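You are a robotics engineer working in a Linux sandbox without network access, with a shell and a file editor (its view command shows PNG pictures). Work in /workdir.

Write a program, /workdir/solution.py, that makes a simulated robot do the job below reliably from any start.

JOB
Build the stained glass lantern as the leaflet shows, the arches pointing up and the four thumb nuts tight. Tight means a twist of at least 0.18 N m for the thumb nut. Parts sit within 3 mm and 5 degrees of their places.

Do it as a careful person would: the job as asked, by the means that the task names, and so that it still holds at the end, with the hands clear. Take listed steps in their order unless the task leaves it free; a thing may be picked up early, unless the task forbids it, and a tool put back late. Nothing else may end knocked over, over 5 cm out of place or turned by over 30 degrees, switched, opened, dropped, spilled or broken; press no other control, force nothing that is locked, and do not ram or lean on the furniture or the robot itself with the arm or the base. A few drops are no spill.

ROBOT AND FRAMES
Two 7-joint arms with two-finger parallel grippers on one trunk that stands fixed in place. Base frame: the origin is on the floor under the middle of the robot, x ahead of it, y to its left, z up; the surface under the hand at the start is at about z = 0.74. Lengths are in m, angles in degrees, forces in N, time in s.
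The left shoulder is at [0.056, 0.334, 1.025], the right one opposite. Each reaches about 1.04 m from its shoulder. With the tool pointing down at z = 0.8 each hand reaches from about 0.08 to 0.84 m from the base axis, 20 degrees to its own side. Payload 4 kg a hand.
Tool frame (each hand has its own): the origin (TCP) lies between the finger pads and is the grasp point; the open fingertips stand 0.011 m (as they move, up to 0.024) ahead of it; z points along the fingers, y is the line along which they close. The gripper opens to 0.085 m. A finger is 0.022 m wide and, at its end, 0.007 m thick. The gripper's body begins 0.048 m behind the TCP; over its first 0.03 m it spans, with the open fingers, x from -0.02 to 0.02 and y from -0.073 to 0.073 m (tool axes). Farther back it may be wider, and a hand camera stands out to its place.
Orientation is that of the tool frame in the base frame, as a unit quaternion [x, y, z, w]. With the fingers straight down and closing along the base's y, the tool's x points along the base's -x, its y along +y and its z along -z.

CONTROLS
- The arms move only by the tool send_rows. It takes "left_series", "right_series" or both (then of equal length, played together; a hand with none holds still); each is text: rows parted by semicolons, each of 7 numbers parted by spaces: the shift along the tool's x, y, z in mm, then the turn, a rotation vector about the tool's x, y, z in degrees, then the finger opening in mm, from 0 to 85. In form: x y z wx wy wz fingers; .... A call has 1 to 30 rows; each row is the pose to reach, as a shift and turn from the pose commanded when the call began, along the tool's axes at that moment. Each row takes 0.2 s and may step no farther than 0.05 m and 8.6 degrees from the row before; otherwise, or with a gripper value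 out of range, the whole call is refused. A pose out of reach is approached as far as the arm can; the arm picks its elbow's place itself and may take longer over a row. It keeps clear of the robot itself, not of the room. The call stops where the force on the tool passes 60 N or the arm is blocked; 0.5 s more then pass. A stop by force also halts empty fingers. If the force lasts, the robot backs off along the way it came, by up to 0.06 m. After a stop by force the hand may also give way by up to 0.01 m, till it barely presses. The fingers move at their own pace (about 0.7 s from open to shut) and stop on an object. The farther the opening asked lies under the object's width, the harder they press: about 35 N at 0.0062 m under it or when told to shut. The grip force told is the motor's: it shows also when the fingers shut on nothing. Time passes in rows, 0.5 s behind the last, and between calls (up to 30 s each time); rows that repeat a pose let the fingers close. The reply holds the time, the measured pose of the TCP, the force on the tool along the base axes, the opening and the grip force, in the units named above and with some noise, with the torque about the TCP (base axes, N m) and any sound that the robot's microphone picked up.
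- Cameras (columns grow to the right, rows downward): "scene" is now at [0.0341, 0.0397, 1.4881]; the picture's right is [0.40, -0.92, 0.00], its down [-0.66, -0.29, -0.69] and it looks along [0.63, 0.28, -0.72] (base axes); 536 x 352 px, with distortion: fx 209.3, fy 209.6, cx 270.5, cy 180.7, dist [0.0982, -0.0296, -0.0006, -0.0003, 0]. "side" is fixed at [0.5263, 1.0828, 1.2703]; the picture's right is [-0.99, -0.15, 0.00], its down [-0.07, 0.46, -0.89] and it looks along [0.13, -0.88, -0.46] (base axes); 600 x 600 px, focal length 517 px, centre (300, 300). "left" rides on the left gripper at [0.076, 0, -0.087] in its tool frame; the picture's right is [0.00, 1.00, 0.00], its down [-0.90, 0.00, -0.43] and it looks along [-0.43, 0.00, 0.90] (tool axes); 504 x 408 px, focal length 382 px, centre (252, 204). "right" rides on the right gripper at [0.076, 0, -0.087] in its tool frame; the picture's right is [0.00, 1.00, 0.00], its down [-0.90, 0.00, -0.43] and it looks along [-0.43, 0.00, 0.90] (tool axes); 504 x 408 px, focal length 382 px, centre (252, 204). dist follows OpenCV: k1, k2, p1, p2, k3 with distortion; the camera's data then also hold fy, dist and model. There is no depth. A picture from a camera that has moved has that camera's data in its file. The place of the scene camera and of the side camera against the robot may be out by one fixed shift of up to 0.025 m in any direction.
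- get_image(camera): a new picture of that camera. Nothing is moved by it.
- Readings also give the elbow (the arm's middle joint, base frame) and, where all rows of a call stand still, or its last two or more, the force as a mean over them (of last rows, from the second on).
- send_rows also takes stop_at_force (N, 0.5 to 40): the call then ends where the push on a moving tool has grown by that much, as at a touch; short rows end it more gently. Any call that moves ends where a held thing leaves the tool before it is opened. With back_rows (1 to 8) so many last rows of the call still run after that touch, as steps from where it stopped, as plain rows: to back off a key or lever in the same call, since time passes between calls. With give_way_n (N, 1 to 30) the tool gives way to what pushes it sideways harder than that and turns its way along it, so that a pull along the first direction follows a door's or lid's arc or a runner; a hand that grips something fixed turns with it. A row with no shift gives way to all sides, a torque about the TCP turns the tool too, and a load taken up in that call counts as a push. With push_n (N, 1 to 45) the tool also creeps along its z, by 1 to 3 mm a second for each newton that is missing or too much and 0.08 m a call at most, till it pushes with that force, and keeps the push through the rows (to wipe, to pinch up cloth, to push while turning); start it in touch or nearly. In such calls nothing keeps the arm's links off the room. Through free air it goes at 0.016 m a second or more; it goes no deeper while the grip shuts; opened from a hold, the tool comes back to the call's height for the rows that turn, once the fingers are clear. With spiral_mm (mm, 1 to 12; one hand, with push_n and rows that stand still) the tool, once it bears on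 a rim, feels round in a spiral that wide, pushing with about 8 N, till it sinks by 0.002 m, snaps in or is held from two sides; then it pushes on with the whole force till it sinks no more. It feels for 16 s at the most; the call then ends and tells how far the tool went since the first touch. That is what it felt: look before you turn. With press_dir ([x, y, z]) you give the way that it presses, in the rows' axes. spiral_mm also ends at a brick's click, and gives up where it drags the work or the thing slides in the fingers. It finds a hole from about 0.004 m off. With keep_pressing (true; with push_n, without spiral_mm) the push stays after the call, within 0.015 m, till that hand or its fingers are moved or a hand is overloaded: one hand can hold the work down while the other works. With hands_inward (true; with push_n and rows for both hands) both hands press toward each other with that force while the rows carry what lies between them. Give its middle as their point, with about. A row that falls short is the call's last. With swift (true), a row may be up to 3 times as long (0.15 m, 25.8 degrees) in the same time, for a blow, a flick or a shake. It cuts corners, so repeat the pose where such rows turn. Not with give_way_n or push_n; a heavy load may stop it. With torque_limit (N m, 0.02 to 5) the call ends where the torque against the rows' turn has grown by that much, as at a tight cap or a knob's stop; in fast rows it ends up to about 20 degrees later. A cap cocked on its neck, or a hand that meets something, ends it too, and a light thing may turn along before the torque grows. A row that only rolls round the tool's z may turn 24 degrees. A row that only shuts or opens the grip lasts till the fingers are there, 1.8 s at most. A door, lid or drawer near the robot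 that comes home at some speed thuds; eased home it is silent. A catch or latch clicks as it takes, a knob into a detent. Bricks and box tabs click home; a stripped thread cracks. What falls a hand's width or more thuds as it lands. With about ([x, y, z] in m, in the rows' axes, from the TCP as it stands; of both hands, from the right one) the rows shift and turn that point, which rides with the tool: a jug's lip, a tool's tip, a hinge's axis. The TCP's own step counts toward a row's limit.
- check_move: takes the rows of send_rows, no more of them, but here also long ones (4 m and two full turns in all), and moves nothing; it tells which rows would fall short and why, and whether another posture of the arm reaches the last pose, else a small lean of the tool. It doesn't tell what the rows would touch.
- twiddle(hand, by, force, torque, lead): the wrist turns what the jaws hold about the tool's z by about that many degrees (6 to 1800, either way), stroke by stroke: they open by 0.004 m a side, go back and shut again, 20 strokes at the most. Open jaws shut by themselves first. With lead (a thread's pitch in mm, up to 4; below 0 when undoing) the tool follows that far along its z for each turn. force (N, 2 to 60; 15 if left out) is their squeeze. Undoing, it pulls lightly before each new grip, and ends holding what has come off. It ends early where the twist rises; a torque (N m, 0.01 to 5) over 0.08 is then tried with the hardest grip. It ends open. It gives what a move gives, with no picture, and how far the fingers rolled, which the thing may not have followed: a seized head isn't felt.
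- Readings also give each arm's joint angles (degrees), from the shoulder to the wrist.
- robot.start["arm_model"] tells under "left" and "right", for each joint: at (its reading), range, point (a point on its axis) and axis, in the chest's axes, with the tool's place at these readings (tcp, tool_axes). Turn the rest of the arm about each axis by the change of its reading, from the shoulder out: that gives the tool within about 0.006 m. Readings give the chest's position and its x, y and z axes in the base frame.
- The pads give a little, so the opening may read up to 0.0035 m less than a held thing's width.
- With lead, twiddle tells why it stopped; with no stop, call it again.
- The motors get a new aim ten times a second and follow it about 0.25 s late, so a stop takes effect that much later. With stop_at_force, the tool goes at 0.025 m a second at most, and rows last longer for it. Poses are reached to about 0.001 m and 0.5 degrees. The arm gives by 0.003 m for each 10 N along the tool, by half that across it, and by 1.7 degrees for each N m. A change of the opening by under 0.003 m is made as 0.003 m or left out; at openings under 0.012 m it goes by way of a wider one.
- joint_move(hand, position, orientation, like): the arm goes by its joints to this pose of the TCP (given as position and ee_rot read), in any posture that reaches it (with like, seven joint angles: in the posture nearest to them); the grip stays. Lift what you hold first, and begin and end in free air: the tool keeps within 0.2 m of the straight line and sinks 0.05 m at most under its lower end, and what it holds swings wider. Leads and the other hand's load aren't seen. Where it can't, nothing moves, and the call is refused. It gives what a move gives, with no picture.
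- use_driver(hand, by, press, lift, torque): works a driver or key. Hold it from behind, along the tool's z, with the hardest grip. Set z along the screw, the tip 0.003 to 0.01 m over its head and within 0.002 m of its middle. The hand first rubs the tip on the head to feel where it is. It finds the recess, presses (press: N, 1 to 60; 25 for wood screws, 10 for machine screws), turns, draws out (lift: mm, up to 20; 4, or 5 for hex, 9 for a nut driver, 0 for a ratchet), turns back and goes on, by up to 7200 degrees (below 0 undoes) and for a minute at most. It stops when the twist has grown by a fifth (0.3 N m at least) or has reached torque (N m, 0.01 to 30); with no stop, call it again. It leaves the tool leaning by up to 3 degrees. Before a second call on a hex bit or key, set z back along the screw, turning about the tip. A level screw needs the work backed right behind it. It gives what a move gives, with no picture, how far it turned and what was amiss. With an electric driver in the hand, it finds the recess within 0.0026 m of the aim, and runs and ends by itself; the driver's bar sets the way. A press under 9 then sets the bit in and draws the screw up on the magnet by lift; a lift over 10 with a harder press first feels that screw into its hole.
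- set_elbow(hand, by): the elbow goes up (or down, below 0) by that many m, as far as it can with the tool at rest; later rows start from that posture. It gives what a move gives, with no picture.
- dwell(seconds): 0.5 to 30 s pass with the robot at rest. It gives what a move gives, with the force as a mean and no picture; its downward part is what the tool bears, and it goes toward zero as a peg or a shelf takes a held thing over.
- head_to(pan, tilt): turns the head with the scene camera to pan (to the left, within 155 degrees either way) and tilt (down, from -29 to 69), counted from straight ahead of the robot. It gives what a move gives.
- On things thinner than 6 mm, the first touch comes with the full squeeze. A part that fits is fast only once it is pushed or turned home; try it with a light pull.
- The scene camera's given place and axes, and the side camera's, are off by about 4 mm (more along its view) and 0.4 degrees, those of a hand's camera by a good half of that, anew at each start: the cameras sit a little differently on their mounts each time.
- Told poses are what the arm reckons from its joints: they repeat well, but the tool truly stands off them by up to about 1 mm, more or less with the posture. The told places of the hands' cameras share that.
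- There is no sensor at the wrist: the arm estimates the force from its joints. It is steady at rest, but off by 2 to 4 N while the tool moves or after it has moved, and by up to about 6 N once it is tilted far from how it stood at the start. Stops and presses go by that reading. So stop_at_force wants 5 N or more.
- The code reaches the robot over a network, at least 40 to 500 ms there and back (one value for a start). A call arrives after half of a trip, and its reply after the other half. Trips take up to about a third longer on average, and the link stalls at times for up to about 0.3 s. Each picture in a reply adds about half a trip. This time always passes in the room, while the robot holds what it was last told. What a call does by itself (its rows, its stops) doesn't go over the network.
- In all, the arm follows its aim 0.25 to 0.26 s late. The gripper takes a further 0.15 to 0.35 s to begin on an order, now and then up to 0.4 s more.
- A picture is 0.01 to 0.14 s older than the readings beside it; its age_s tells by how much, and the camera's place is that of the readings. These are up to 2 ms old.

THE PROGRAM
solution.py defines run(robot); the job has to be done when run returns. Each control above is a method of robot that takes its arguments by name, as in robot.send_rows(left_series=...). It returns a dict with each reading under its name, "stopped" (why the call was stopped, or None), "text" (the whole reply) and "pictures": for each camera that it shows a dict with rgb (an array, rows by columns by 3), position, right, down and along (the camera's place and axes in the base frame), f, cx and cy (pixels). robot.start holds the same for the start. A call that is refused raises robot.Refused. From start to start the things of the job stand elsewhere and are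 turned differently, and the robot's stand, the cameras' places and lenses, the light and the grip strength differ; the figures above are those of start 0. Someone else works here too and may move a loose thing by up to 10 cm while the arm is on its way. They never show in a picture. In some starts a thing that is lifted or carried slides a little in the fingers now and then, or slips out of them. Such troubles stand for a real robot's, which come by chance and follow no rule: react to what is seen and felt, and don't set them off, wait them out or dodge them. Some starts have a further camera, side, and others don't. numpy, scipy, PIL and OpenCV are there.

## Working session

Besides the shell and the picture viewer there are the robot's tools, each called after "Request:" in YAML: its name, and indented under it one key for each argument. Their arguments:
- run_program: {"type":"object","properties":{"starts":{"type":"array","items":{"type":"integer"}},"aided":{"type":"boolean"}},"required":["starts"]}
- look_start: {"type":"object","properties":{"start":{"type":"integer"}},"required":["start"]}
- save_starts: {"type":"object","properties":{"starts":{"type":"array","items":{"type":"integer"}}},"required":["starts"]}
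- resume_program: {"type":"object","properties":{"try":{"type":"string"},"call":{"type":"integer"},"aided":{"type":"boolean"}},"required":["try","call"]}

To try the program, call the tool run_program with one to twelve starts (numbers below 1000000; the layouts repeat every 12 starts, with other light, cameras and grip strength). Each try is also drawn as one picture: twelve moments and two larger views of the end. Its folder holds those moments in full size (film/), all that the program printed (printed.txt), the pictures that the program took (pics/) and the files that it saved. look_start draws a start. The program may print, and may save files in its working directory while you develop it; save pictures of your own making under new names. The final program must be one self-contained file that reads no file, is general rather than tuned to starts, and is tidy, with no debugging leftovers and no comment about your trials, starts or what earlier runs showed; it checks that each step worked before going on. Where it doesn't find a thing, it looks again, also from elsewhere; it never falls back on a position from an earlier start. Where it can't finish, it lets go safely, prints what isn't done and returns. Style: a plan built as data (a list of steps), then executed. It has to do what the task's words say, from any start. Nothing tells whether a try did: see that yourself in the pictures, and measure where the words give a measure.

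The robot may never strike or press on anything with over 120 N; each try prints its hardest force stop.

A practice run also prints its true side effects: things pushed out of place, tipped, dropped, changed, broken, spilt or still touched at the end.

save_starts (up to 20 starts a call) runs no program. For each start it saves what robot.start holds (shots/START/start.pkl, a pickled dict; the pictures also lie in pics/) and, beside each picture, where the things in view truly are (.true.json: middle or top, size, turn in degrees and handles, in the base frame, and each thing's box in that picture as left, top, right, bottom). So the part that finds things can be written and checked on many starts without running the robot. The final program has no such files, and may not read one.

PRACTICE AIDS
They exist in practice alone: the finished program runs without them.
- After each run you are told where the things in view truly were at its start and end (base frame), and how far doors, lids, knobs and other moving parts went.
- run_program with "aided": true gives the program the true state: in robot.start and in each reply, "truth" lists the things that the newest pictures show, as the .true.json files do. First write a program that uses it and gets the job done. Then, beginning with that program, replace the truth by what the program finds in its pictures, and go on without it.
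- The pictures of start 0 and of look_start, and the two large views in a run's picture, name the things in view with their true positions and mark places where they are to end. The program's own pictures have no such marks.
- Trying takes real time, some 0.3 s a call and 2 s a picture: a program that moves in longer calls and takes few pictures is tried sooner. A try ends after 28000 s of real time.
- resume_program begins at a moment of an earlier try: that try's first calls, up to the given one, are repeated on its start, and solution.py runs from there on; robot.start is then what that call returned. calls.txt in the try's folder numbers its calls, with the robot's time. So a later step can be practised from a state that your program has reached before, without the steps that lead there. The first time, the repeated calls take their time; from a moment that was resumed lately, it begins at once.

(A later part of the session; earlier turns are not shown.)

Request:
run_program:
  starts: [72,73,74,77,78,87,88,91,92,93,94,95]

```text
start 72: the program ran to its end; ended at 1607 s after 602 calls; force stops 0; side effects: none; picture: runs/022_start72/film.png
truly, at the start (base frame, m): lantern base middle [0.647, 0.197, 0.807], turned -2.0 degrees; corner post middle [0.44, 0.192, 0.801], turned -74.0 degrees; corner post middle [0.458, 0.128, 0.801], turned -74.0 degrees; corner post middle [0.504, 0.21, 0.801], turned -74.0 degrees; corner post middle [0.522, 0.146, 0.801], turned -74.0 degrees; candle middle [0.838, 0.111, 0.765], turned -135.0 degrees; blue pane middle [0.739, 0.372, 0.798], turned -89.0 degrees; red pane middle [0.635, 0.37, 0.798], turned -89.0 degrees; green pane middle [0.791, 0.372, 0.798], turned -89.0 degrees; yellow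 pane middle [0.687, 0.371, 0.798], turned -89.0 degrees; crown plate middle [0.516, 0.487, 0.749], turned 42.0 degrees; lantern roof middle [0.43, -0.003, 0.775], turned 76.0 degrees; thumb nut middle [0.617, -0.135, 0.754], turned -166.0 degrees; thumb nut middle [0.692, -0.001, 0.754], turned -74.0 degrees; thumb nut middle [0.565, -0.113, 0.754], turned 105.0 degrees; thumb nut middle [0.567, -0.192, 0.754], turned -144.0 degrees
truly, at the end (base frame, m): lantern base middle [0.647, 0.197, 0.807], turned -2.0 degrees; corner post middle [0.6, 0.152, 0.808], turned -91.0 degrees; corner post middle [0.692, 0.15, 0.808], turned -92.0 degrees; corner post middle [0.695, 0.242, 0.808], turned -91.0 degrees; corner post middle [0.603, 0.245, 0.808], turned -92.0 degrees; candle middle [0.648, 0.198, 0.783], turned -20.0 degrees; blue pane middle [0.647, 0.151, 0.81], turned 179.0 degrees; red pane middle [0.694, 0.196, 0.81], turned 88.0 degrees; green pane middle [0.649, 0.243, 0.81], turned 178.0 degrees; yellow pane middle [0.601, 0.199, 0.81], turned 88.0 degrees; crown plate middle [0.648, 0.198, 0.872], turned -1.0 degrees; lantern roof middle [0.647, 0.198, 0.908], turned 105.0 degrees; thumb nut middle [0.695, 0.242, 0.881], turned -171.0 degrees; thumb nut middle [0.692, 0.15, 0.881], turned -69.0 degrees; thumb nut middle [0.6, 0.153, 0.881], turned 97.0 degrees; thumb nut middle [0.603, 0.245, 0.881], turned -120.0 degrees
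Trying to mount a crown plate: the left arm was stopped: stopped in row 4 (left hand): the held thing left the tool; the commanded pose is now the measured one.
Trying to mount a thumb nut: the thumb nut is not where it was.
The lantern is built.

start 73: the program ran to its end; ended at 1800 s after 608 calls; force stops 0; side effects: none; picture: runs/022_start73/film.png
truly, at the start (base frame, m): lantern base middle [0.558, 0.102, 0.807], turned -53.0 degrees; corner post middle [0.519, -0.073, 0.801], turned -84.0 degrees; corner post middle [0.526, -0.139, 0.801], turned -84.0 degrees; corner post middle [0.585, -0.066, 0.801], turned -84.0 degrees; corner post middle [0.591, -0.132, 0.801], turned -84.0 degrees; candle middle [0.883, -0.065, 0.765], turned -90.0 degrees; blue pane middle [0.662, 0.268, 0.798], turned -91.0 degrees; red pane middle [0.558, 0.269, 0.798], turned -91.0 degrees; green pane middle [0.714, 0.267, 0.798], turned -91.0 degrees; yellow pane middle [0.61, 0.268, 0.798], turned -91.0 degrees; crown plate middle [0.586, 0.454, 0.749], turned -65.0 degrees; lantern roof middle [0.601, -0.238, 0.775], turned 71.0 degrees; thumb nut middle [0.702, -0.076, 0.754], turned -20.0 degrees; thumb nut middle [0.707, -0.248, 0.754], turned -116.0 degrees; thumb nut middle [0.698, 0.145, 0.754], turned -106.0 degrees; thumb nut middle [0.821, -0.09, 0.754], turned -29.0 degrees
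truly, at the end (base frame, m): lantern base middle [0.558, 0.101, 0.807], turned -53.0 degrees; corner post middle [0.494, 0.111, 0.808], turned -52.0 degrees; corner post middle [0.623, 0.093, 0.808], turned -53.0 degrees; corner post middle [0.55, 0.037, 0.808], turned -54.0 degrees; corner post middle [0.568, 0.167, 0.808], turned -53.0 degrees; candle middle [0.559, 0.102, 0.783], turned 172.0 degrees; blue pane middle [0.522, 0.075, 0.81], turned -53.0 degrees; red pane middle [0.587, 0.065, 0.81], turned 37.0 degrees; green pane middle [0.597, 0.129, 0.81], turned -53.0 degrees; yellow pane middle [0.531, 0.139, 0.81], turned 37.0 degrees; crown plate middle [0.559, 0.101, 0.872], turned -143.0 degrees; lantern roof middle [0.559, 0.102, 0.908], turned 94.0 degrees; thumb nut middle [0.549, 0.037, 0.881], turned -11.0 degrees; thumb nut middle [0.623, 0.093, 0.881], turned -77.0 degrees; thumb nut middle [0.494, 0.111, 0.881], turned -128.0 degrees; thumb nut middle [0.567, 0.166, 0.881], turned 23.0 degrees
Trying to mount a crown plate: the crown plate is not where it was.
The lantern is built.

start 74: the program ran to its end; ended at 1775 s after 630 calls; force stops 0; side effects: none; picture: runs/022_start74/film.png
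truly, at the start (base frame, m): lantern base middle [0.602, 0.211, 0.807], turned 10.0 degrees; corner post middle [0.54, 0.058, 0.801], turned -73.0 degrees; corner post middle [0.559, -0.005, 0.801], turned -73.0 degrees; corner post middle [0.603, 0.077, 0.801], turned -73.0 degrees; corner post middle [0.622, 0.014, 0.801], turned -73.0 degrees; candle middle [0.763, -0.012, 0.765], turned -76.0 degrees; blue pane middle [0.654, 0.367, 0.798], turned -91.0 degrees; red pane middle [0.55, 0.369, 0.798], turned -91.0 degrees; green pane middle [0.706, 0.366, 0.798], turned -91.0 degrees; yellow pane middle [0.602, 0.368, 0.798], turned -91.0 degrees; crown plate middle [0.612, 0.505, 0.749], turned 171.0 degrees; lantern roof middle [0.752, 0.189, 0.775], turned -179.0 degrees; thumb nut middle [0.742, 0.086, 0.754], turned 73.0 degrees; thumb nut middle [0.871, -0.04, 0.754], turned 23.0 degrees; thumb nut middle [0.488, 0.314, 0.754], turned -11.0 degrees; thumb nut middle [0.532, -0.181, 0.754], turned 180.0 degrees
truly, at the end (base frame, m): lantern base middle [0.603, 0.212, 0.807], turned 9.0 degrees; corner post middle [0.564, 0.159, 0.808], turned -82.0 degrees; corner post middle [0.641, 0.265, 0.808], turned 9.0 degrees; corner post middle [0.656, 0.174, 0.808], turned -80.0 degrees; corner post middle [0.55, 0.25, 0.808], turned 10.0 degrees; candle middle [0.603, 0.213, 0.783], turned -67.0 degrees; blue pane middle [0.61, 0.166, 0.81], turned -171.0 degrees; red pane middle [0.649, 0.22, 0.81], turned 100.0 degrees; green pane middle [0.596, 0.258, 0.81], turned -171.0 degrees; yellow pane middle [0.558, 0.205, 0.81], turned 99.0 degrees; crown plate middle [0.603, 0.213, 0.872], turned 99.0 degrees; lantern roof middle [0.602, 0.213, 0.908],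 turned -173.0 degrees; thumb nut middle [0.64, 0.265, 0.881], turned 87.0 degrees; thumb nut middle [0.55, 0.25, 0.881], turned -20.0 degrees; thumb nut middle [0.565, 0.159, 0.881], turned -15.0 degrees; thumb nut middle [0.655, 0.174, 0.881], turned -165.0 degrees
Trying to mount a post: the post holder is not where it was.
Trying to mount a thumb nut: the left arm was stopped: stopped in row 5 (left hand): the held thing left the tool; the commanded pose is now the measured one.
The lantern is built.

start 77: the program ran to its end; ended at 1729 s after 632 calls; force stops 0; side effects: none; picture: runs/022_start77/film.png
truly, at the start (base frame, m): lantern base middle [0.728, 0.154, 0.807], turned 5.0 degrees; corner post middle [0.636, 0.019, 0.801], turned -81.0 degrees; corner post middle [0.646, -0.046, 0.801], turned -81.0 degrees; corner post middle [0.701, 0.029, 0.801], turned -81.0 degrees; corner post middle [0.711, -0.036, 0.801], turned -81.0 degrees; candle middle [0.561, 0.084, 0.765], turned 58.0 degrees; blue pane middle [0.718, 0.317, 0.798], turned -97.0 degrees; red pane middle [0.615, 0.329, 0.798], turned -97.0 degrees; green pane middle [0.77, 0.311, 0.798], turned -97.0 degrees; yellow pane middle [0.666, 0.323, 0.798], turned -97.0 degrees; crown plate middle [0.806, 0.481, 0.749], turned -107.0 degrees; lantern roof middle [0.881, -0.035, 0.775], turned -163.0 degrees; thumb nut middle [0.444, -0.052, 0.754], turned 3.0 degrees; thumb nut middle [0.377, -0.051, 0.754], turned -56.0 degrees; thumb nut middle [0.525, -0.144, 0.754], turned 66.0 degrees; thumb nut middle [0.453, 0.063, 0.754], turned -128.0 degrees
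truly, at the end (base frame, m): lantern base middle [0.659, 0.17, 0.807], turned 7.0 degrees; corner post middle [0.619, 0.12, 0.808], turned -83.0 degrees; corner post middle [0.71, 0.13, 0.808], turned -83.0 degrees; corner post middle [0.699, 0.222, 0.808], turned -83.0 degrees; corner post middle [0.608, 0.211, 0.808], turned -83.0 degrees; candle middle [0.659, 0.171, 0.783], turned 152.0 degrees; blue pane middle [0.664, 0.126, 0.81], turned -173.0 degrees; red pane middle [0.705, 0.177, 0.81], turned 97.0 degrees; green pane middle [0.654, 0.216, 0.81], turned -173.0 degrees; yellow pane middle [0.614, 0.166, 0.81], turned 97.0 degrees; crown plate middle [0.659, 0.171, 0.872], turned -174.0 degrees; lantern roof middle [0.659, 0.171, 0.908], turned -141.0 degrees; thumb nut middle [0.699, 0.222, 0.881], turned 39.0 degrees; thumb nut middle [0.709, 0.131, 0.881], turned -42.0 degrees; thumb nut middle [0.608, 0.211, 0.881], turned -131.0 degrees; thumb nut middle [0.618, 0.12, 0.881], turned -112.0 degrees
Trying to mount a thumb nut: the left arm was stopped: stopped in row 5 (left hand): the held thing left the tool; the commanded pose is now the measured one.
Trying to mount a thumb nut: the left arm was stopped: stopped in row 4 (left hand): the held thing left the tool; the commanded pose is now the measured one.
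The lantern is built.

start 78: the program ran to its end; ended at 2576 s after 894 calls; force stops 0; side effects: none; picture: runs/022_start78/film.png
truly, at the start (base frame, m): lantern base middle [0.658, 0.055, 0.807], turned 175.0 degrees; corner post middle [0.604, -0.07, 0.801], turned -92.0 degrees; corner post middle [0.602, -0.136, 0.801], turned -92.0 degrees; corner post middle [0.67, -0.072, 0.801], turned -92.0 degrees; corner post middle [0.668, -0.138, 0.801], turned -92.0 degrees; candle middle [0.812, -0.047, 0.765], turned -27.0 degrees; blue pane middle [0.664, 0.232, 0.798], turned -87.0 degrees; red pane middle [0.56, 0.227, 0.798], turned -87.0 degrees; green pane middle [0.716, 0.234, 0.798], turned -87.0 degrees; yellow pane middle [0.612, 0.229, 0.798], turned -87.0 degrees; crown plate middle [0.847, 0.398, 0.749], turned 179.0 degrees; lantern roof middle [0.859, -0.144, 0.775], turned 167.0 degrees; thumb nut middle [0.74, -0.221, 0.754], turned -23.0 degrees; thumb nut middle [0.51, -0.134, 0.754], turned 98.0 degrees; thumb nut middle [0.993, -0.201, 0.754], turned -20.0 degrees; thumb nut middle [0.759, -0.145, 0.754], turned 60.0 degrees
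truly, at the end (base frame, m): lantern base middle [0.626, 0.073, 0.807], turned 176.0 degrees; corner post middle [0.675, 0.115, 0.808], turned -94.0 degrees; corner post middle [0.583, 0.121, 0.808], turned -94.0 degrees; corner post middle [0.576, 0.03, 0.808], turned -94.0 degrees; corner post middle [0.668, 0.023, 0.808], turned -92.0 degrees; candle middle [0.626, 0.072, 0.783], turned -44.0 degrees; blue pane middle [0.629, 0.118, 0.81], turned -4.0 degrees; red pane middle [0.58, 0.075, 0.81], turned -94.0 degrees; green pane middle [0.622, 0.026, 0.81], turned -4.0 degrees; yellow pane middle [0.671, 0.069, 0.81], turned -94.0 degrees; crown plate middle [0.626, 0.072, 0.872], turned 176.0 degrees; lantern roof middle [0.473, -0.111, 0.761], turned 119.0 degrees; thumb nut middle [0.577, 0.029, 0.881], turned -9.0 degrees; thumb nut middle [0.674, 0.115, 0.881], turned 124.0 degrees; thumb nut middle [0.668, 0.023, 0.881], turned 51.0 degrees; thumb nut middle [0.583, 0.121, 0.881], turned 25.0 degrees
Trying to mount a green pane: the green pane does not go in.
Trying to mount a thumb nut: the right arm was stopped: stopped in row 5 (right hand): the held thing left the tool; the commanded pose is now the measured one.
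Trying to mount a thumb nut: the left arm was stopped: stopped in row 5 (left hand): the held thing left the tool; the commanded pose is now the measured one.
Trying to mount a roof: the right arm was stopped: stopped in row 8 (right hand): the held thing left the tool; the commanded pose is now the measured one.
Trying to mount a roof: the roof is not where it was.
Trying to mount a roof: the roof is not where it was.
Trying to mount a roof: no arm can bring the roof to its place.
Not done: mount a roof.

start 87: the program ran to its end; ended at 1456 s after 567 calls; force stops 0; side effects: none; picture: runs/022_start87/film.png
truly, at the start (base frame, m): lantern base middle [0.601, 0.153, 0.807], turned -147.0 degrees; corner post middle [0.561, 0.0, 0.801], turned -104.0 degrees; corner post middle [0.545, -0.064, 0.801], turned -104.0 degrees; corner post middle [0.625, -0.015, 0.801], turned -104.0 degrees; corner post middle [0.609, -0.079, 0.801], turned -104.0 degrees; candle middle [0.914, -0.114, 0.765], turned -38.0 degrees; blue pane middle [0.703, 0.315, 0.798], turned -90.0 degrees; red pane middle [0.599, 0.315, 0.798], turned -90.0 degrees; green pane middle [0.755, 0.315, 0.798], turned -90.0 degrees; yellow pane middle [0.651, 0.315, 0.798], turned -90.0 degrees; crown plate middle [0.545, 0.503, 0.749], turned -20.0 degrees; lantern roof middle [0.805, 0.133, 0.775], turned -171.0 degrees; thumb nut middle [0.671, -0.16, 0.754], turned -98.0 degrees; thumb nut middle [0.763, -0.001, 0.754], turned 145.0 degrees; thumb nut middle [0.724, -0.21, 0.754], turned 94.0 degrees; thumb nut middle [0.596, -0.269, 0.754], turned 161.0 degrees
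truly, at the end (base frame, m): lantern base middle [0.601, 0.153, 0.807], turned -147.0 degrees; corner post middle [0.615, 0.216, 0.808], turned -57.0 degrees; corner post middle [0.538, 0.166, 0.808], turned -147.0 degrees; corner post middle [0.588, 0.089, 0.808], turned -147.0 degrees; corner post middle [0.665, 0.139, 0.808], turned -147.0 degrees; candle middle [0.602, 0.152, 0.783], turned 114.0 degrees; blue pane middle [0.577, 0.191, 0.81], turned 33.0 degrees; red pane middle [0.563, 0.128, 0.81], turned -57.0 degrees; green pane middle [0.627, 0.114, 0.81], turned 33.0 degrees; yellow pane middle [0.64, 0.177, 0.81], turned -57.0 degrees; crown plate middle [0.602, 0.152, 0.872], turned -57.0 degrees; lantern roof middle [0.601, 0.152, 0.908], turned -168.0 degrees; thumb nut middle [0.538, 0.166, 0.881], turned -93.0 degrees; thumb nut middle [0.615, 0.216, 0.881], turned 153.0 degrees; thumb nut middle [0.665, 0.138, 0.881], turned 126.0 degrees; thumb nut middle [0.588, 0.089, 0.881], turned -179.0 degrees
The lantern is built.

start 88: the program ran to its end; ended at 1713 s after 613 calls; force stops 0; side effects: none; picture: runs/022_start88/film.png
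truly, at the start (base frame, m): lantern base middle [0.512, 0.059, 0.807], turned -77.0 degrees; corner post middle [0.636, -0.045, 0.801], turned -91.0 degrees; corner post middle [0.635, -0.111, 0.801], turned -91.0 degrees; corner post middle [0.702, -0.046, 0.801], turned -91.0 degrees; corner post middle [0.701, -0.112, 0.801], turned -91.0 degrees; candle middle [0.528, -0.124, 0.765], turned -164.0 degrees; blue pane middle [0.622, 0.251, 0.798], turned -68.0 degrees; red pane middle [0.526, 0.212, 0.798], turned -68.0 degrees; green pane middle [0.67, 0.271, 0.798], turned -68.0 degrees; yellow pane middle [0.574, 0.232, 0.798], turned -68.0 degrees; crown plate middle [0.794, 0.312, 0.749], turned -82.0 degrees; lantern roof middle [0.804, -0.034, 0.775], turned 109.0 degrees; thumb nut middle [0.493, -0.236, 0.754], turned 108.0 degrees; thumb nut middle [0.665, -0.179, 0.754], turned 149.0 degrees; thumb nut middle [0.63, 0.125, 0.754], turned -108.0 degrees; thumb nut middle [0.593, -0.29, 0.754], turned -15.0 degrees
truly, at the end (base frame, m): lantern base middle [0.512, 0.059, 0.807], turned -77.0 degrees; corner post middle [0.458, 0.094, 0.808], turned -76.0 degrees; corner post middle [0.479, 0.004, 0.808], turned -167.0 degrees; corner post middle [0.568, 0.025, 0.808], turned -77.0 degrees; corner post middle [0.548, 0.114, 0.808], turned -77.0 degrees; candle middle [0.514, 0.059, 0.783], turned 178.0 degrees; blue pane middle [0.468, 0.049, 0.81], turned -77.0 degrees; red pane middle [0.524, 0.015, 0.81], turned 13.0 degrees; green pane middle [0.558, 0.069, 0.81], turned -77.0 degrees; yellow pane middle [0.504, 0.104, 0.81], turned 13.0 degrees; crown plate middle [0.514, 0.059, 0.872], turned -77.0 degrees; lantern roof middle [0.513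, 0.059, 0.908], turned -156.0 degrees; thumb nut middle [0.478, 0.005, 0.881], turned 122.0 degrees; thumb nut middle [0.568, 0.025, 0.881], turned 137.0 degrees; thumb nut middle [0.458, 0.094, 0.881], turned -174.0 degrees; thumb nut middle [0.548, 0.114, 0.881], turned 15.0 degrees
Trying to mount a roof: the right arm was stopped: stopped in row 5 (right hand): the held thing left the tool; the commanded pose is now the measured one.
The lantern is built.

start 91: the program ran to its end; ended at 1501 s after 592 calls; force stops 0; side effects: none; picture: runs/022_start91/film.png
truly, at the start (base frame, m): lantern base middle [0.675, 0.168, 0.807], turned -87.0 degrees; corner post middle [0.621, 0.025, 0.801], turned -107.0 degrees; corner post middle [0.602, -0.038, 0.801], turned -107.0 degrees; corner post middle [0.684, 0.006, 0.801], turned -107.0 degrees; corner post middle [0.665, -0.057, 0.801], turned -107.0 degrees; candle middle [0.774, -0.032, 0.765], turned 148.0 degrees; blue pane middle [0.683, 0.336, 0.798], turned -80.0 degrees; red pane middle [0.581, 0.318, 0.798], turned -80.0 degrees; green pane middle [0.734, 0.345, 0.798], turned -80.0 degrees; yellow pane middle [0.632, 0.327, 0.798], turned -80.0 degrees; crown plate middle [0.743, 0.524, 0.749], turned -131.0 degrees; lantern roof middle [0.826, 0.168, 0.775], turned -18.0 degrees; thumb nut middle [0.544, 0.214, 0.754], turned 13.0 degrees; thumb nut middle [0.572, -0.121, 0.754], turned -103.0 degrees; thumb nut middle [0.537, -0.059, 0.754], turned -64.0 degrees; thumb nut middle [0.457, 0.092, 0.754], turned -146.0 degrees
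truly, at the end (base frame, m): lantern base middle [0.654, 0.172, 0.807], turned -86.0 degrees; corner post middle [0.606, 0.215, 0.808], turned -87.0 degrees; corner post middle [0.611, 0.124, 0.808], turned -86.0 degrees; corner post middle [0.703, 0.13, 0.808], turned -87.0 degrees; corner post middle [0.698, 0.221, 0.808], turned -86.0 degrees; candle middle [0.655, 0.172, 0.783], turned -135.0 degrees; blue pane middle [0.609, 0.169, 0.81], turned -87.0 degrees; red pane middle [0.657, 0.126, 0.81], turned 3.0 degrees; green pane middle [0.701, 0.175, 0.81], turned -87.0 degrees; yellow pane middle [0.652, 0.219, 0.81], turned 3.0 degrees; crown plate middle [0.654, 0.173, 0.872], turned -176.0 degrees; lantern roof middle [0.654, 0.173, 0.908], turned -19.0 degrees; thumb nut middle [0.697, 0.221, 0.881], turned 48.0 degrees; thumb nut middle [0.703, 0.129, 0.881], turned -77.0 degrees; thumb nut middle [0.611, 0.124, 0.881], turned -43.0 degrees; thumb nut middle [0.606, 0.215, 0.881], turned -138.0 degrees
Trying to mount a roof: the roof is not where it was.
The lantern is built.

start 92: the program ran to its end; ended at 1649 s after 587 calls; force stops 0; side effects: none; picture: runs/022_start92/film.png
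truly, at the start (base frame, m): lantern base middle [0.652, 0.003, 0.807], turned 164.0 degrees; corner post middle [0.613, -0.126, 0.801], turned -88.0 degrees; corner post middle [0.615, -0.192, 0.801], turned -88.0 degrees; corner post middle [0.679, -0.124, 0.801], turned -88.0 degrees; corner post middle [0.681, -0.19, 0.801], turned -88.0 degrees; candle middle [0.745, -0.14, 0.765], turned 20.0 degrees; blue pane middle [0.718, 0.158, 0.798], turned -88.0 degrees; red pane middle [0.614, 0.154, 0.798], turned -88.0 degrees; green pane middle [0.77, 0.16, 0.798], turned -88.0 degrees; yellow pane middle [0.666, 0.156, 0.798], turned -88.0 degrees; crown plate middle [0.739, 0.341, 0.749], turned -86.0 degrees; lantern roof middle [0.719, -0.34, 0.775], turned -172.0 degrees; thumb nut middle [0.489, 0.075, 0.754], turned -96.0 degrees; thumb nut middle [0.434, -0.228, 0.754], turned -64.0 degrees; thumb nut middle [0.906, -0.303, 0.754], turned 98.0 degrees; thumb nut middle [0.51, -0.187, 0.754], turned 126.0 degrees
truly, at the end (base frame, m): lantern base middle [0.59, -0.002, 0.807], turned 162.0 degrees; corner post middle [0.561, 0.055, 0.808], turned -18.0 degrees; corner post middle [0.648, 0.027, 0.808], turned -18.0 degrees; corner post middle [0.62, -0.06, 0.808], turned -107.0 degrees; corner post middle [0.532, -0.032, 0.808], turned -18.0 degrees; candle middle [0.59, -0.002, 0.783], turned 92.0 degrees; blue pane middle [0.605, 0.041, 0.81], turned -18.0 degrees; red pane middle [0.547, 0.011, 0.81], turned -108.0 degrees; green pane middle [0.577, -0.046, 0.81], turned -18.0 degrees; yellow pane middle [0.634, -0.017, 0.81], turned -108.0 degrees; crown plate middle [0.59, -0.003, 0.872], turned -108.0 degrees; lantern roof middle [0.59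, -0.002, 0.908], turned -144.0 degrees; thumb nut middle [0.532, -0.032, 0.881], turned 119.0 degrees; thumb nut middle [0.648, 0.027, 0.881], turned -37.0 degrees; thumb nut middle [0.62, -0.06, 0.881], turned 32.0 degrees; thumb nut middle [0.56, 0.055, 0.881], turned 163.0 degrees
Trying to mount a green pane: the green pane does not go in.
The lantern is built.

start 93: the program ran to its end; ended at 1568 s after 610 calls; force stops 0; side effects: none; picture: runs/022_start93/film.png
truly, at the start (base frame, m): lantern base middle [0.596, 0.057, 0.807], turned -89.0 degrees; corner post middle [0.441, -0.079, 0.801], turned -94.0 degrees; corner post middle [0.437, -0.145, 0.801], turned -94.0 degrees; corner post middle [0.507, -0.084, 0.801], turned -94.0 degrees; corner post middle [0.502, -0.149, 0.801], turned -94.0 degrees; candle middle [0.727, -0.162, 0.765], turned 49.0 degrees; blue pane middle [0.702, 0.219, 0.798], turned -92.0 degrees; red pane middle [0.598, 0.223, 0.798], turned -92.0 degrees; green pane middle [0.754, 0.217, 0.798], turned -92.0 degrees; yellow pane middle [0.65, 0.221, 0.798], turned -92.0 degrees; crown plate middle [0.424, 0.259, 0.749], turned -114.0 degrees; lantern roof middle [0.678, -0.287, 0.775], turned -49.0 degrees; thumb nut middle [0.81, -0.088, 0.754], turned 167.0 degrees; thumb nut middle [0.487, -0.22, 0.754], turned -119.0 degrees; thumb nut middle [0.669, -0.068, 0.754], turned 134.0 degrees; thumb nut middle [0.649, -0.13, 0.754], turned -122.0 degrees
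truly, at the end (base frame, m): lantern base middle [0.596, 0.058, 0.807], turned -89.0 degrees; corner post middle [0.55, 0.103, 0.808], turned -89.0 degrees; corner post middle [0.551, 0.011, 0.808], turned -90.0 degrees; corner post middle [0.643, 0.012, 0.808], turned -89.0 degrees; corner post middle [0.642, 0.104, 0.808], turned -89.0 degrees; candle middle [0.597, 0.058, 0.783], turned 34.0 degrees; blue pane middle [0.551, 0.057, 0.81], turned -89.0 degrees; red pane middle [0.598, 0.011, 0.81], turned 0.0 degrees; green pane middle [0.643, 0.058, 0.81], turned -89.0 degrees; yellow pane middle [0.597, 0.103, 0.81], turned 1.0 degrees; crown plate middle [0.597, 0.058, 0.872], turned -90.0 degrees; lantern roof middle [0.597, 0.058, 0.908], turned -18.0 degrees; thumb nut middle [0.642, 0.104, 0.881], turned -128.0 degrees; thumb nut middle [0.55, 0.103, 0.881], turned -145.0 degrees; thumb nut middle [0.551, 0.011, 0.881], turned 172.0 degrees; thumb nut middle [0.643, 0.012, 0.881], turned -146.0 degrees
Trying to mount a post: the right arm was stopped: stopped in row 4 (right hand): the held thing left the tool; the commanded pose is now the measured one.
Trying to mount a thumb nut: the thumb nut is not where it was.
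The lantern is built.

start 94: the program ran to its end; ended at 1508 s after 536 calls; force stops 0; side effects: none; picture: runs/022_start94/film.png
truly, at the start (base frame, m): lantern base middle [0.548, 0.075, 0.807], turned 93.0 degrees; corner post middle [0.516, -0.066, 0.801], turned -111.0 degrees; corner post middle [0.492, -0.128, 0.801], turned -111.0 degrees; corner post middle [0.577, -0.09, 0.801], turned -111.0 degrees; corner post middle [0.553, -0.152, 0.801], turned -111.0 degrees; candle middle [0.705, -0.071, 0.765], turned 178.0 degrees; blue pane middle [0.653, 0.215, 0.798], turned -90.0 degrees; red pane middle [0.549, 0.215, 0.798], turned -90.0 degrees; green pane middle [0.705, 0.215, 0.798], turned -90.0 degrees; yellow pane middle [0.601, 0.215, 0.798], turned -90.0 degrees; crown plate middle [0.546, 0.413, 0.749], turned -156.0 degrees; lantern roof middle [0.821, 0.011, 0.775], turned -64.0 degrees; thumb nut middle [0.708, -0.244, 0.754], turned -61.0 degrees; thumb nut middle [0.58, -0.292, 0.754], turned 143.0 degrees; thumb nut middle [0.882, -0.123, 0.754], turned 153.0 degrees; thumb nut middle [0.694, 0.027, 0.754], turned 66.0 degrees
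truly, at the end (base frame, m): lantern base middle [0.548, 0.075, 0.807], turned 93.0 degrees; corner post middle [0.595, 0.031, 0.808], turned -88.0 degrees; corner post middle [0.591, 0.123, 0.808], turned -87.0 degrees; corner post middle [0.499, 0.119, 0.808], turned -88.0 degrees; corner post middle [0.503, 0.026, 0.808], turned -88.0 degrees; candle middle [0.548, 0.075, 0.783], turned -134.0 degrees; blue pane middle [0.594, 0.077, 0.81], turned -88.0 degrees; red pane middle [0.546, 0.121, 0.81], turned 3.0 degrees; green pane middle [0.502, 0.073, 0.81], turned -87.0 degrees; yellow pane middle [0.549, 0.029, 0.81], turned 3.0 degrees; crown plate middle [0.548, 0.075, 0.872], turned -177.0 degrees; lantern roof middle [0.547, 0.075, 0.908], turned -62.0 degrees; thumb nut middle [0.499, 0.119, 0.881], turned -88.0 degrees; thumb nut middle [0.591, 0.123, 0.881], turned -137.0 degrees; thumb nut middle [0.503, 0.027, 0.881], turned -147.0 degrees; thumb nut middle [0.595, 0.031, 0.881], turned 58.0 degrees
The lantern is built.

start 95: the program ran to its end; ended at 1501 s after 585 calls; force stops 0; side effects: none; picture: runs/022_start95/film.png
truly, at the start (base frame, m): lantern base middle [0.652, 0.144, 0.807], turned -75.0 degrees; corner post middle [0.564, -0.017, 0.801], turned -94.0 degrees; corner post middle [0.56, -0.083, 0.801], turned -94.0 degrees; corner post middle [0.63, -0.021, 0.801], turned -94.0 degrees; corner post middle [0.626, -0.087, 0.801], turned -94.0 degrees; candle middle [0.526, -0.164, 0.765], turned -106.0 degrees; blue pane middle [0.666, 0.324, 0.798], turned -86.0 degrees; red pane middle [0.562, 0.317, 0.798], turned -86.0 degrees; green pane middle [0.717, 0.328, 0.798], turned -86.0 degrees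; yellow pane middle [0.614, 0.321, 0.798], turned -86.0 degrees; crown plate middle [0.503, 0.483, 0.749], turned -3.0 degrees; lantern roof middle [0.805, 0.019, 0.775], turned 160.0 degrees; thumb nut middle [0.905, -0.057, 0.754], turned 24.0 degrees; thumb nut middle [0.498, 0.1, 0.754], turned 31.0 degrees; thumb nut middle [0.659, -0.151, 0.754], turned 108.0 degrees; thumb nut middle [0.741, -0.148, 0.754], turned 15.0 degrees
truly, at the end (base frame, m): lantern base middle [0.652, 0.144, 0.807], turned -75.0 degrees; corner post middle [0.597, 0.176, 0.808], turned -75.0 degrees; corner post middle [0.62, 0.087, 0.808], turned -76.0 degrees; corner post middle [0.709, 0.111, 0.808], turned -75.0 degrees; corner post middle [0.685, 0.2, 0.808], turned 15.0 degrees; candle middle [0.653, 0.144, 0.783], turned -108.0 degrees; blue pane middle [0.609, 0.132, 0.81], turned -75.0 degrees; red pane middle [0.665, 0.099, 0.81], turned 15.0 degrees; green pane middle [0.697, 0.156, 0.81], turned -75.0 degrees; yellow pane middle [0.641, 0.188, 0.81], turned 15.0 degrees; crown plate middle [0.652, 0.144, 0.872], turned -75.0 degrees; lantern roof middle [0.652, 0.144, 0.908], turned 174.0 degrees; thumb nut middle [0.685, 0.2, 0.881], turned 131.0 degrees; thumb nut middle [0.596, 0.176, 0.881], turned 34.0 degrees; thumb nut middle [0.62, 0.088, 0.881], turned 124.0 degrees; thumb nut middle [0.709, 0.111, 0.881], turned 48.0 degrees
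Trying to mount a post: the left arm was stopped: stopped in row 4 (left hand): the held thing left the tool; the commanded pose is now the measured one.
The lantern is built.
```

```bash
cd /workdir && cp -r src src_022 && awk '/^\* mount roof/{f=1} f' runs/022_start78/log.txt | sed 's/array//g; s/  */ /g' | cut -c1-210
```

```text
* mount roof | call 634 v 165 t 1824.1
 fit v165 roof 0.95 n 193 d [ 1.67 -1.56 -0.21 -0. -0. -0. ] at [ 859.83 -142.79 739.79 0. -0. -0. ]
 fit v166 roof 0.99 n 181 d [-0.31 -0.2 0.33 -0. 0. -0. ] at [ 859.52 -142.99 740.33 0. -0. -0. ]
 take ('right', 'tilt 30 roll 2 bend 35 spare 73 gap 17.6', ([ 1.5, -0.6, 0.6]), ([ -4.5, 72.3, -53.1, 52. , 66.8, 47.4, -28.7]), 'call', 642)
 >> send_rows stopped in row 8 (right hand): the held thing left the tool; the commanded pose is now the measured one | t 1852.4 call 644 [(([ 429., 540., 1099.]), 84.8), (([741., -45., 980.]), 0.0)]
 ~~ {'heard': 'thud'} call 644
!! TROUBLE in mount : the right arm was stopped: stopped in row 8 (right hand): the held thing left the tool; the commanded pose is now the measured one | call 644 v 167
* free_hands | call 644 v 167 t 1852.4
* find_again roof | call 647 v 167 t 1858.0
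 tell_top_from_bottom ('roof', 115)
 search ('roof', True, 'v167-171', 'mid', ([719.19, -73. , 762.21]), 'lean 115 low 0.0', 'in', 'roof', '')
 tell_top_from_bottom ('roof', 116)
 search ('roof', True, 'v172-176', 'mid', ([719.36, -73.16, 761.63]), 'lean 116 low 0.0', 'in', 'roof', '')
* mount roof | call 667 v 177 t 1913.1
* pick_up roof | call 667 v 177 t 1913.1
 fit v177 roof 0.46 n 309 d [-0.36 -0.53 -0.61 0. 0. 0.1 ] at [708.74 -43.49 776.43 109.63 37.24 -71.24]
!! TROUBLE in take : the roof is not where it was | call 669 v 178
* free_hands | call 669 v 178 t 1925.3
* find_again roof | call 671 v 178 t 1930.1
 tell_top_from_bottom ('roof', 115)
 search ('roof', True, 'v178-182', 'mid', ([719.2 , -72.88, 762.12]), 'lean 115 low 0.0', 'in', 'roof', '')
 tell_top_from_bottom ('roof', 116)
 search ('roof', True, 'v183-187', 'mid', ([719.22, -73.13, 761.62]), 'lean 116 low 0.0', 'in', 'roof', '')
* mount roof | call 691 v 188 t 1982.2
* pick_up roof | call 691 v 188 t 1982.2
 fit v188 roof 0.58 n 233 d [ 0.18 -0.22 -0.21 -0. -0. 0.13] at [709.07 -43.17 776.81 109.52 37.52 -71.09]
 fit v189 roof 0.46 n 223 d [ 0.2 -0.35 0.21 -0. -0. -0.19] at [709.36 -43.48 777.23 109.64 37.16 -71.28]
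!! TROUBLE in take : the roof is not where it was | call 696 v 190
* free_hands | call 696 v 190 t 2006.3
* find_again roof | call 698 v 190 t 2011.1
 tell_top_from_bottom ('roof', 115)
 search ('roof', True, 'v190-194', 'mid', ([719.04, -73.08, 761.92]), 'lean 115 low 0.0', 'in', 'roof', '')
 tell_top_from_bottom ('roof', 116)
 search ('roof', True, 'v195-199', 'mid', ([719.16, -73.24, 761.63]), 'lean 116 low 0.0', 'in', 'roof', '')
* mount roof | call 718 v 200 t 2062.6
* pick_up roof | call 718 v 200 t 2062.6
 fit v200 roof 0.65 n 201 d [-0.06 -0.17 0.72 -0. -0. -0.21] at [708.96 -43.16 777.74 109.74 36.77 -71.47]
 fit v201 roof 0.69 n 192 d [ 0.53 -0.78 0.65 -0. -0. 0.31] at [709.33 -43.99 777.66 109.54 37.37 -71.16]
 take ('right', 'tilt 32 roll -78 bend 90 spare 6 gap 18.0', ([ 1.7, -2.4, 0.8]), ([ -0.5, 88. , -68.7, 16.7, 37.4, 88.7, -85.1]), 'call', 725)
* set_down right | call 726 v 202 t 2090.7
 fit v202 roof 0.64 n 47 d [-0.15 -0.14 -1.11 0.01 0.56 0. ] at [ 451.5 -116.43 804.95 -30.14 111.55 15.41]
 best v202 roof 0.72 d [-0.01 -0.14 -1.03 0.08 -0.26 1.12]
 see_load ('slide', ([-0.39, 0.14, -0.48, -0. , -0.56, 0.01]))
 lower ('22.0 went 18.40', 'F', ([-0.4, -0.2, 2.5]), 'stopped in row 16 (right hand): the force on the tool changed by as much as was asked; the')
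* find_again roof | call 733 v 203 t 2112.6
 tell_top_from_bottom ('roof', 116)
 search ('roof', True, 'v203-207', 'mid', ([ 485.1 , -114.68, 761.77]), 'lean 116 low 0.0', 'in', 'roof', '')
 tell_top_from_bottom ('roof', 116)
 search ('roof', True, 'v208-212', 'mid', ([ 484.96, -114.92, 761.69]), 'lean 116 low 0.0', 'in', 'roof', '')
* pick_up roof | call 753 v 213 t 2166.6
 fit v213 roof 0.61 n 233 d [-0.27 -0.12 -0.53 0. -0. -0.13] at [ 455.83 -128.72 776.5 -49.56 104.48 25.38]
 fit v214 roof 0.51 n 224 d [ 0.33 -0.01 -0.08 0. -0. 0.18] at [ 456.2 -128.82 776.94 -49.89 104.33 25.56]
 take ('right', 'tilt 0 roll -2 bend 40 spare 231 gap 17.6', ([-0.7, 0. , 0.1]), ([ 18.4, 46.4, -13.1, 95.3, 14.8, 39.7, -13.7]), 'call', 760)
* set_down right | call 761 v 215 t 2195.8
 fit v215 roof 0.53 n 66 d [-0.03 -0.14 -0.43 0.01 0.67 0.01] at [ 442.68 -132.31 804.13 -81.7 81.23 45.35]
 best v215 roof 0.58 d [-0.04 -0.09 -0.99 0.06 2.47 0.13]
 see_load ('slide', ([ 0.55, 0.15, 0.24, 0. , -0.67, 0.01]))
 lower ('22.0 went 19.70', 'F', ([-0.6, -1.2, 5.4]), '')
* find_again roof | call 768 v 216 t 2213.3
 tell_top_from_bottom ('roof', 115)
 search ('roof', True, 'v216-220', 'mid', ([ 473.99, -114.37, 762.14]), 'lean 115 low 0.0', 'in', 'roof', '')
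 tell_top_from_bottom ('roof', 115)
 search ('roof', True, 'v221-225', 'mid', ([ 473.96, -114.64, 762.17]), 'lean 115 low 0.0', 'in', 'roof', '')
* pick_up roof | call 788 v 226 t 2265.9
 fit v226 roof 0.63 n 232 d [-0.1 -0.37 -1.58 -0. 0. -0.11] at [ 456.98 -142.34 775.52 -97.78 60.39 58.3 ]
 fit v227 roof 0.51 n 223 d [ 0.03 0.17 -0.77 0. -0. 0.1 ] at [ 457.06 -142.2 776.33 -97.88 60.23 58.4 ]
 take ('right', 'tilt 1 roll 30 bend 37 spare 246 gap 17.6', ([-1. , -0.6, 1.5]), ([ 12.4, 47.5, -25.6, 98.1, 28.7, 40.4, 5.8]), 'call', 795)
* set_down right | call 796 v 228 t 2294.4
 fit v228 roof 0.54 n 61 d [ 0.12 -0.08 0.11 0.01 1.05 -0. ] at [ 451.29 -132.3 803.49 -81.34 80.74 45.57]
 best v228 roof 0.61 d [-0.03 -0.08 -0.26 0.07 2.9 -0.09]
 see_load ('slide', ([ 1.13, 0.08, 0.28, -0. , -1.05, 0.01]))
 lower ('22.0 went 18.80', 'F', ([-1.9, -0.4, 6.3]), '')
* find_again roof | call 803 v 229 t 2311.8
 tell_top_from_bottom ('roof', 115)
 search ('roof', True, 'v229-233', 'mid', ([ 474.4 , -109.62, 762.11]), 'lean 115 low 0.0', 'in', 'roof', '')
 tell_top_from_bottom ('roof', 115)
 search ('roof', True, 'v234-238', 'mid', ([ 474.36, -109.64, 762.14]), 'lean 115 low 0.0', 'in', 'roof', '')
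* pick_up roof | call 823 v 239 t 2364.6
 fit v239 roof 0.58 n 233 d [-0.3 0.03 -1.39 -0. 0. -0.17] at [ 451.47 -132.44 775.7 -81.74 80.85 45.31]
 fit v240 roof 0.54 n 224 d [ 0.1 -0.18 -1.15 0. -0. 0.14] at [ 451.62 -132.67 775.94 -81.93 80.66 45.45]
 take ('right', 'tilt 1 roll 16 bend 37 spare 243 gap 17.6', ([ 0.3, -1.3, 1. ]), ([ 10.2, 48.7, -29.4, 97.5, 32.9, 41.6, -10.8]), 'call', 830)
* set_down right | call 831 v 241 t 2393.4
 fit v241 roof 0.66 n 65 d [ 0.02 -0.12 -0.16 0.01 0.83 0. ] at [ 451.24 -132.75 803.9 -81.77 80.79 45.5 ]
 best v241 roof 0.62 d [-0.06 -0.11 -0.5 0.09 2.21 -0.09]
 see_load ('slide', ([ 0.86, 0.12, 0.09, -0. , -0.83, 0.01]))
 lower ('22.0 went 19.30', 'F', ([ 0. , -0.8, 2.9]), 'stopped in row 16 (right hand): the force on the tool changed by as much as was asked; the')
* find_again roof | call 838 v 242 t 2410.5
 tell_top_from_bottom ('roof', 115)
 search ('roof', True, 'v242-246', 'mid', ([ 474.99, -109.16, 762.08]), 'lean 115 low 0.0', 'in', 'roof', '')
 tell_top_from_bottom ('roof', 115)
 search ('roof', True, 'v247-251', 'mid', ([ 474.9 , -109.22, 762.06]), 'lean 115 low 0.0', 'in', 'roof', '')
* pick_up roof | call 858 v 252 t 2463.2
 fit v252 roof 0.61 n 232 d [-0.13 -0.13 -1.47 -0. 0. -0.27] at [ 452.36 -132.31 775.61 -82.36 80.38 45.7 ]
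 fit v253 roof 0.50 n 223 d [ 0.02 0.15 -0.61 0. -0. 0.23] at [ 452.47 -132.25 776.48 -82.68 80.06 45.92]
 take ('right', 'tilt 1 roll 17 bend 37 spare 243 gap 17.6', ([-1.3, -1.5, 1.8]), ([ 7.3, 50.5, -35.2, 97.2, 39.5, 44.2, -15.5]), 'call', 865)
* set_down right | call 866 v 254 t 2491.8
 fit v254 roof 0.48 n 65 d [-0.02 -0.12 -0.28 0. 0.65 0.01] at [ 451.31 -132.27 804.73 -81.86 81.37 45.63]
 best v254 roof 0.60 d [-0.12 -0.12 -0.66 0.11 2.28 -0.32]
 see_load ('slide', ([ 1.7 , -0.2 , 0.44, -0.33, -2.28, -0.04]))
 lower ('22.0 went 18.50', 'F', ([-0.9, -0.2, 1. ]), 'stopped in row 16 (right hand): the force on the tool changed by as much as was asked; the')
* find_again roof | call 873 v 255 t 2509.0
 tell_top_from_bottom ('roof', 115)
 search ('roof', True, 'v255-259', 'mid', ([ 474.26, -110.09, 762.11]), 'lean 115 low 0.0', 'in', 'roof', '')
 tell_top_from_bottom ('roof', 115)
 search ('roof', True, 'v260-264', 'mid', ([ 474.11, -110.17, 762.13]), 'lean 115 low 0.0', 'in', 'roof', '')
!! TROUBLE in mount : no arm can bring the roof to its place | call 893 v 265
* finish | call 893 v 265 t 2561.7
* free_hands | call 893 v 265 t 2561.7
cpu 226 calls 894 pics 265
```

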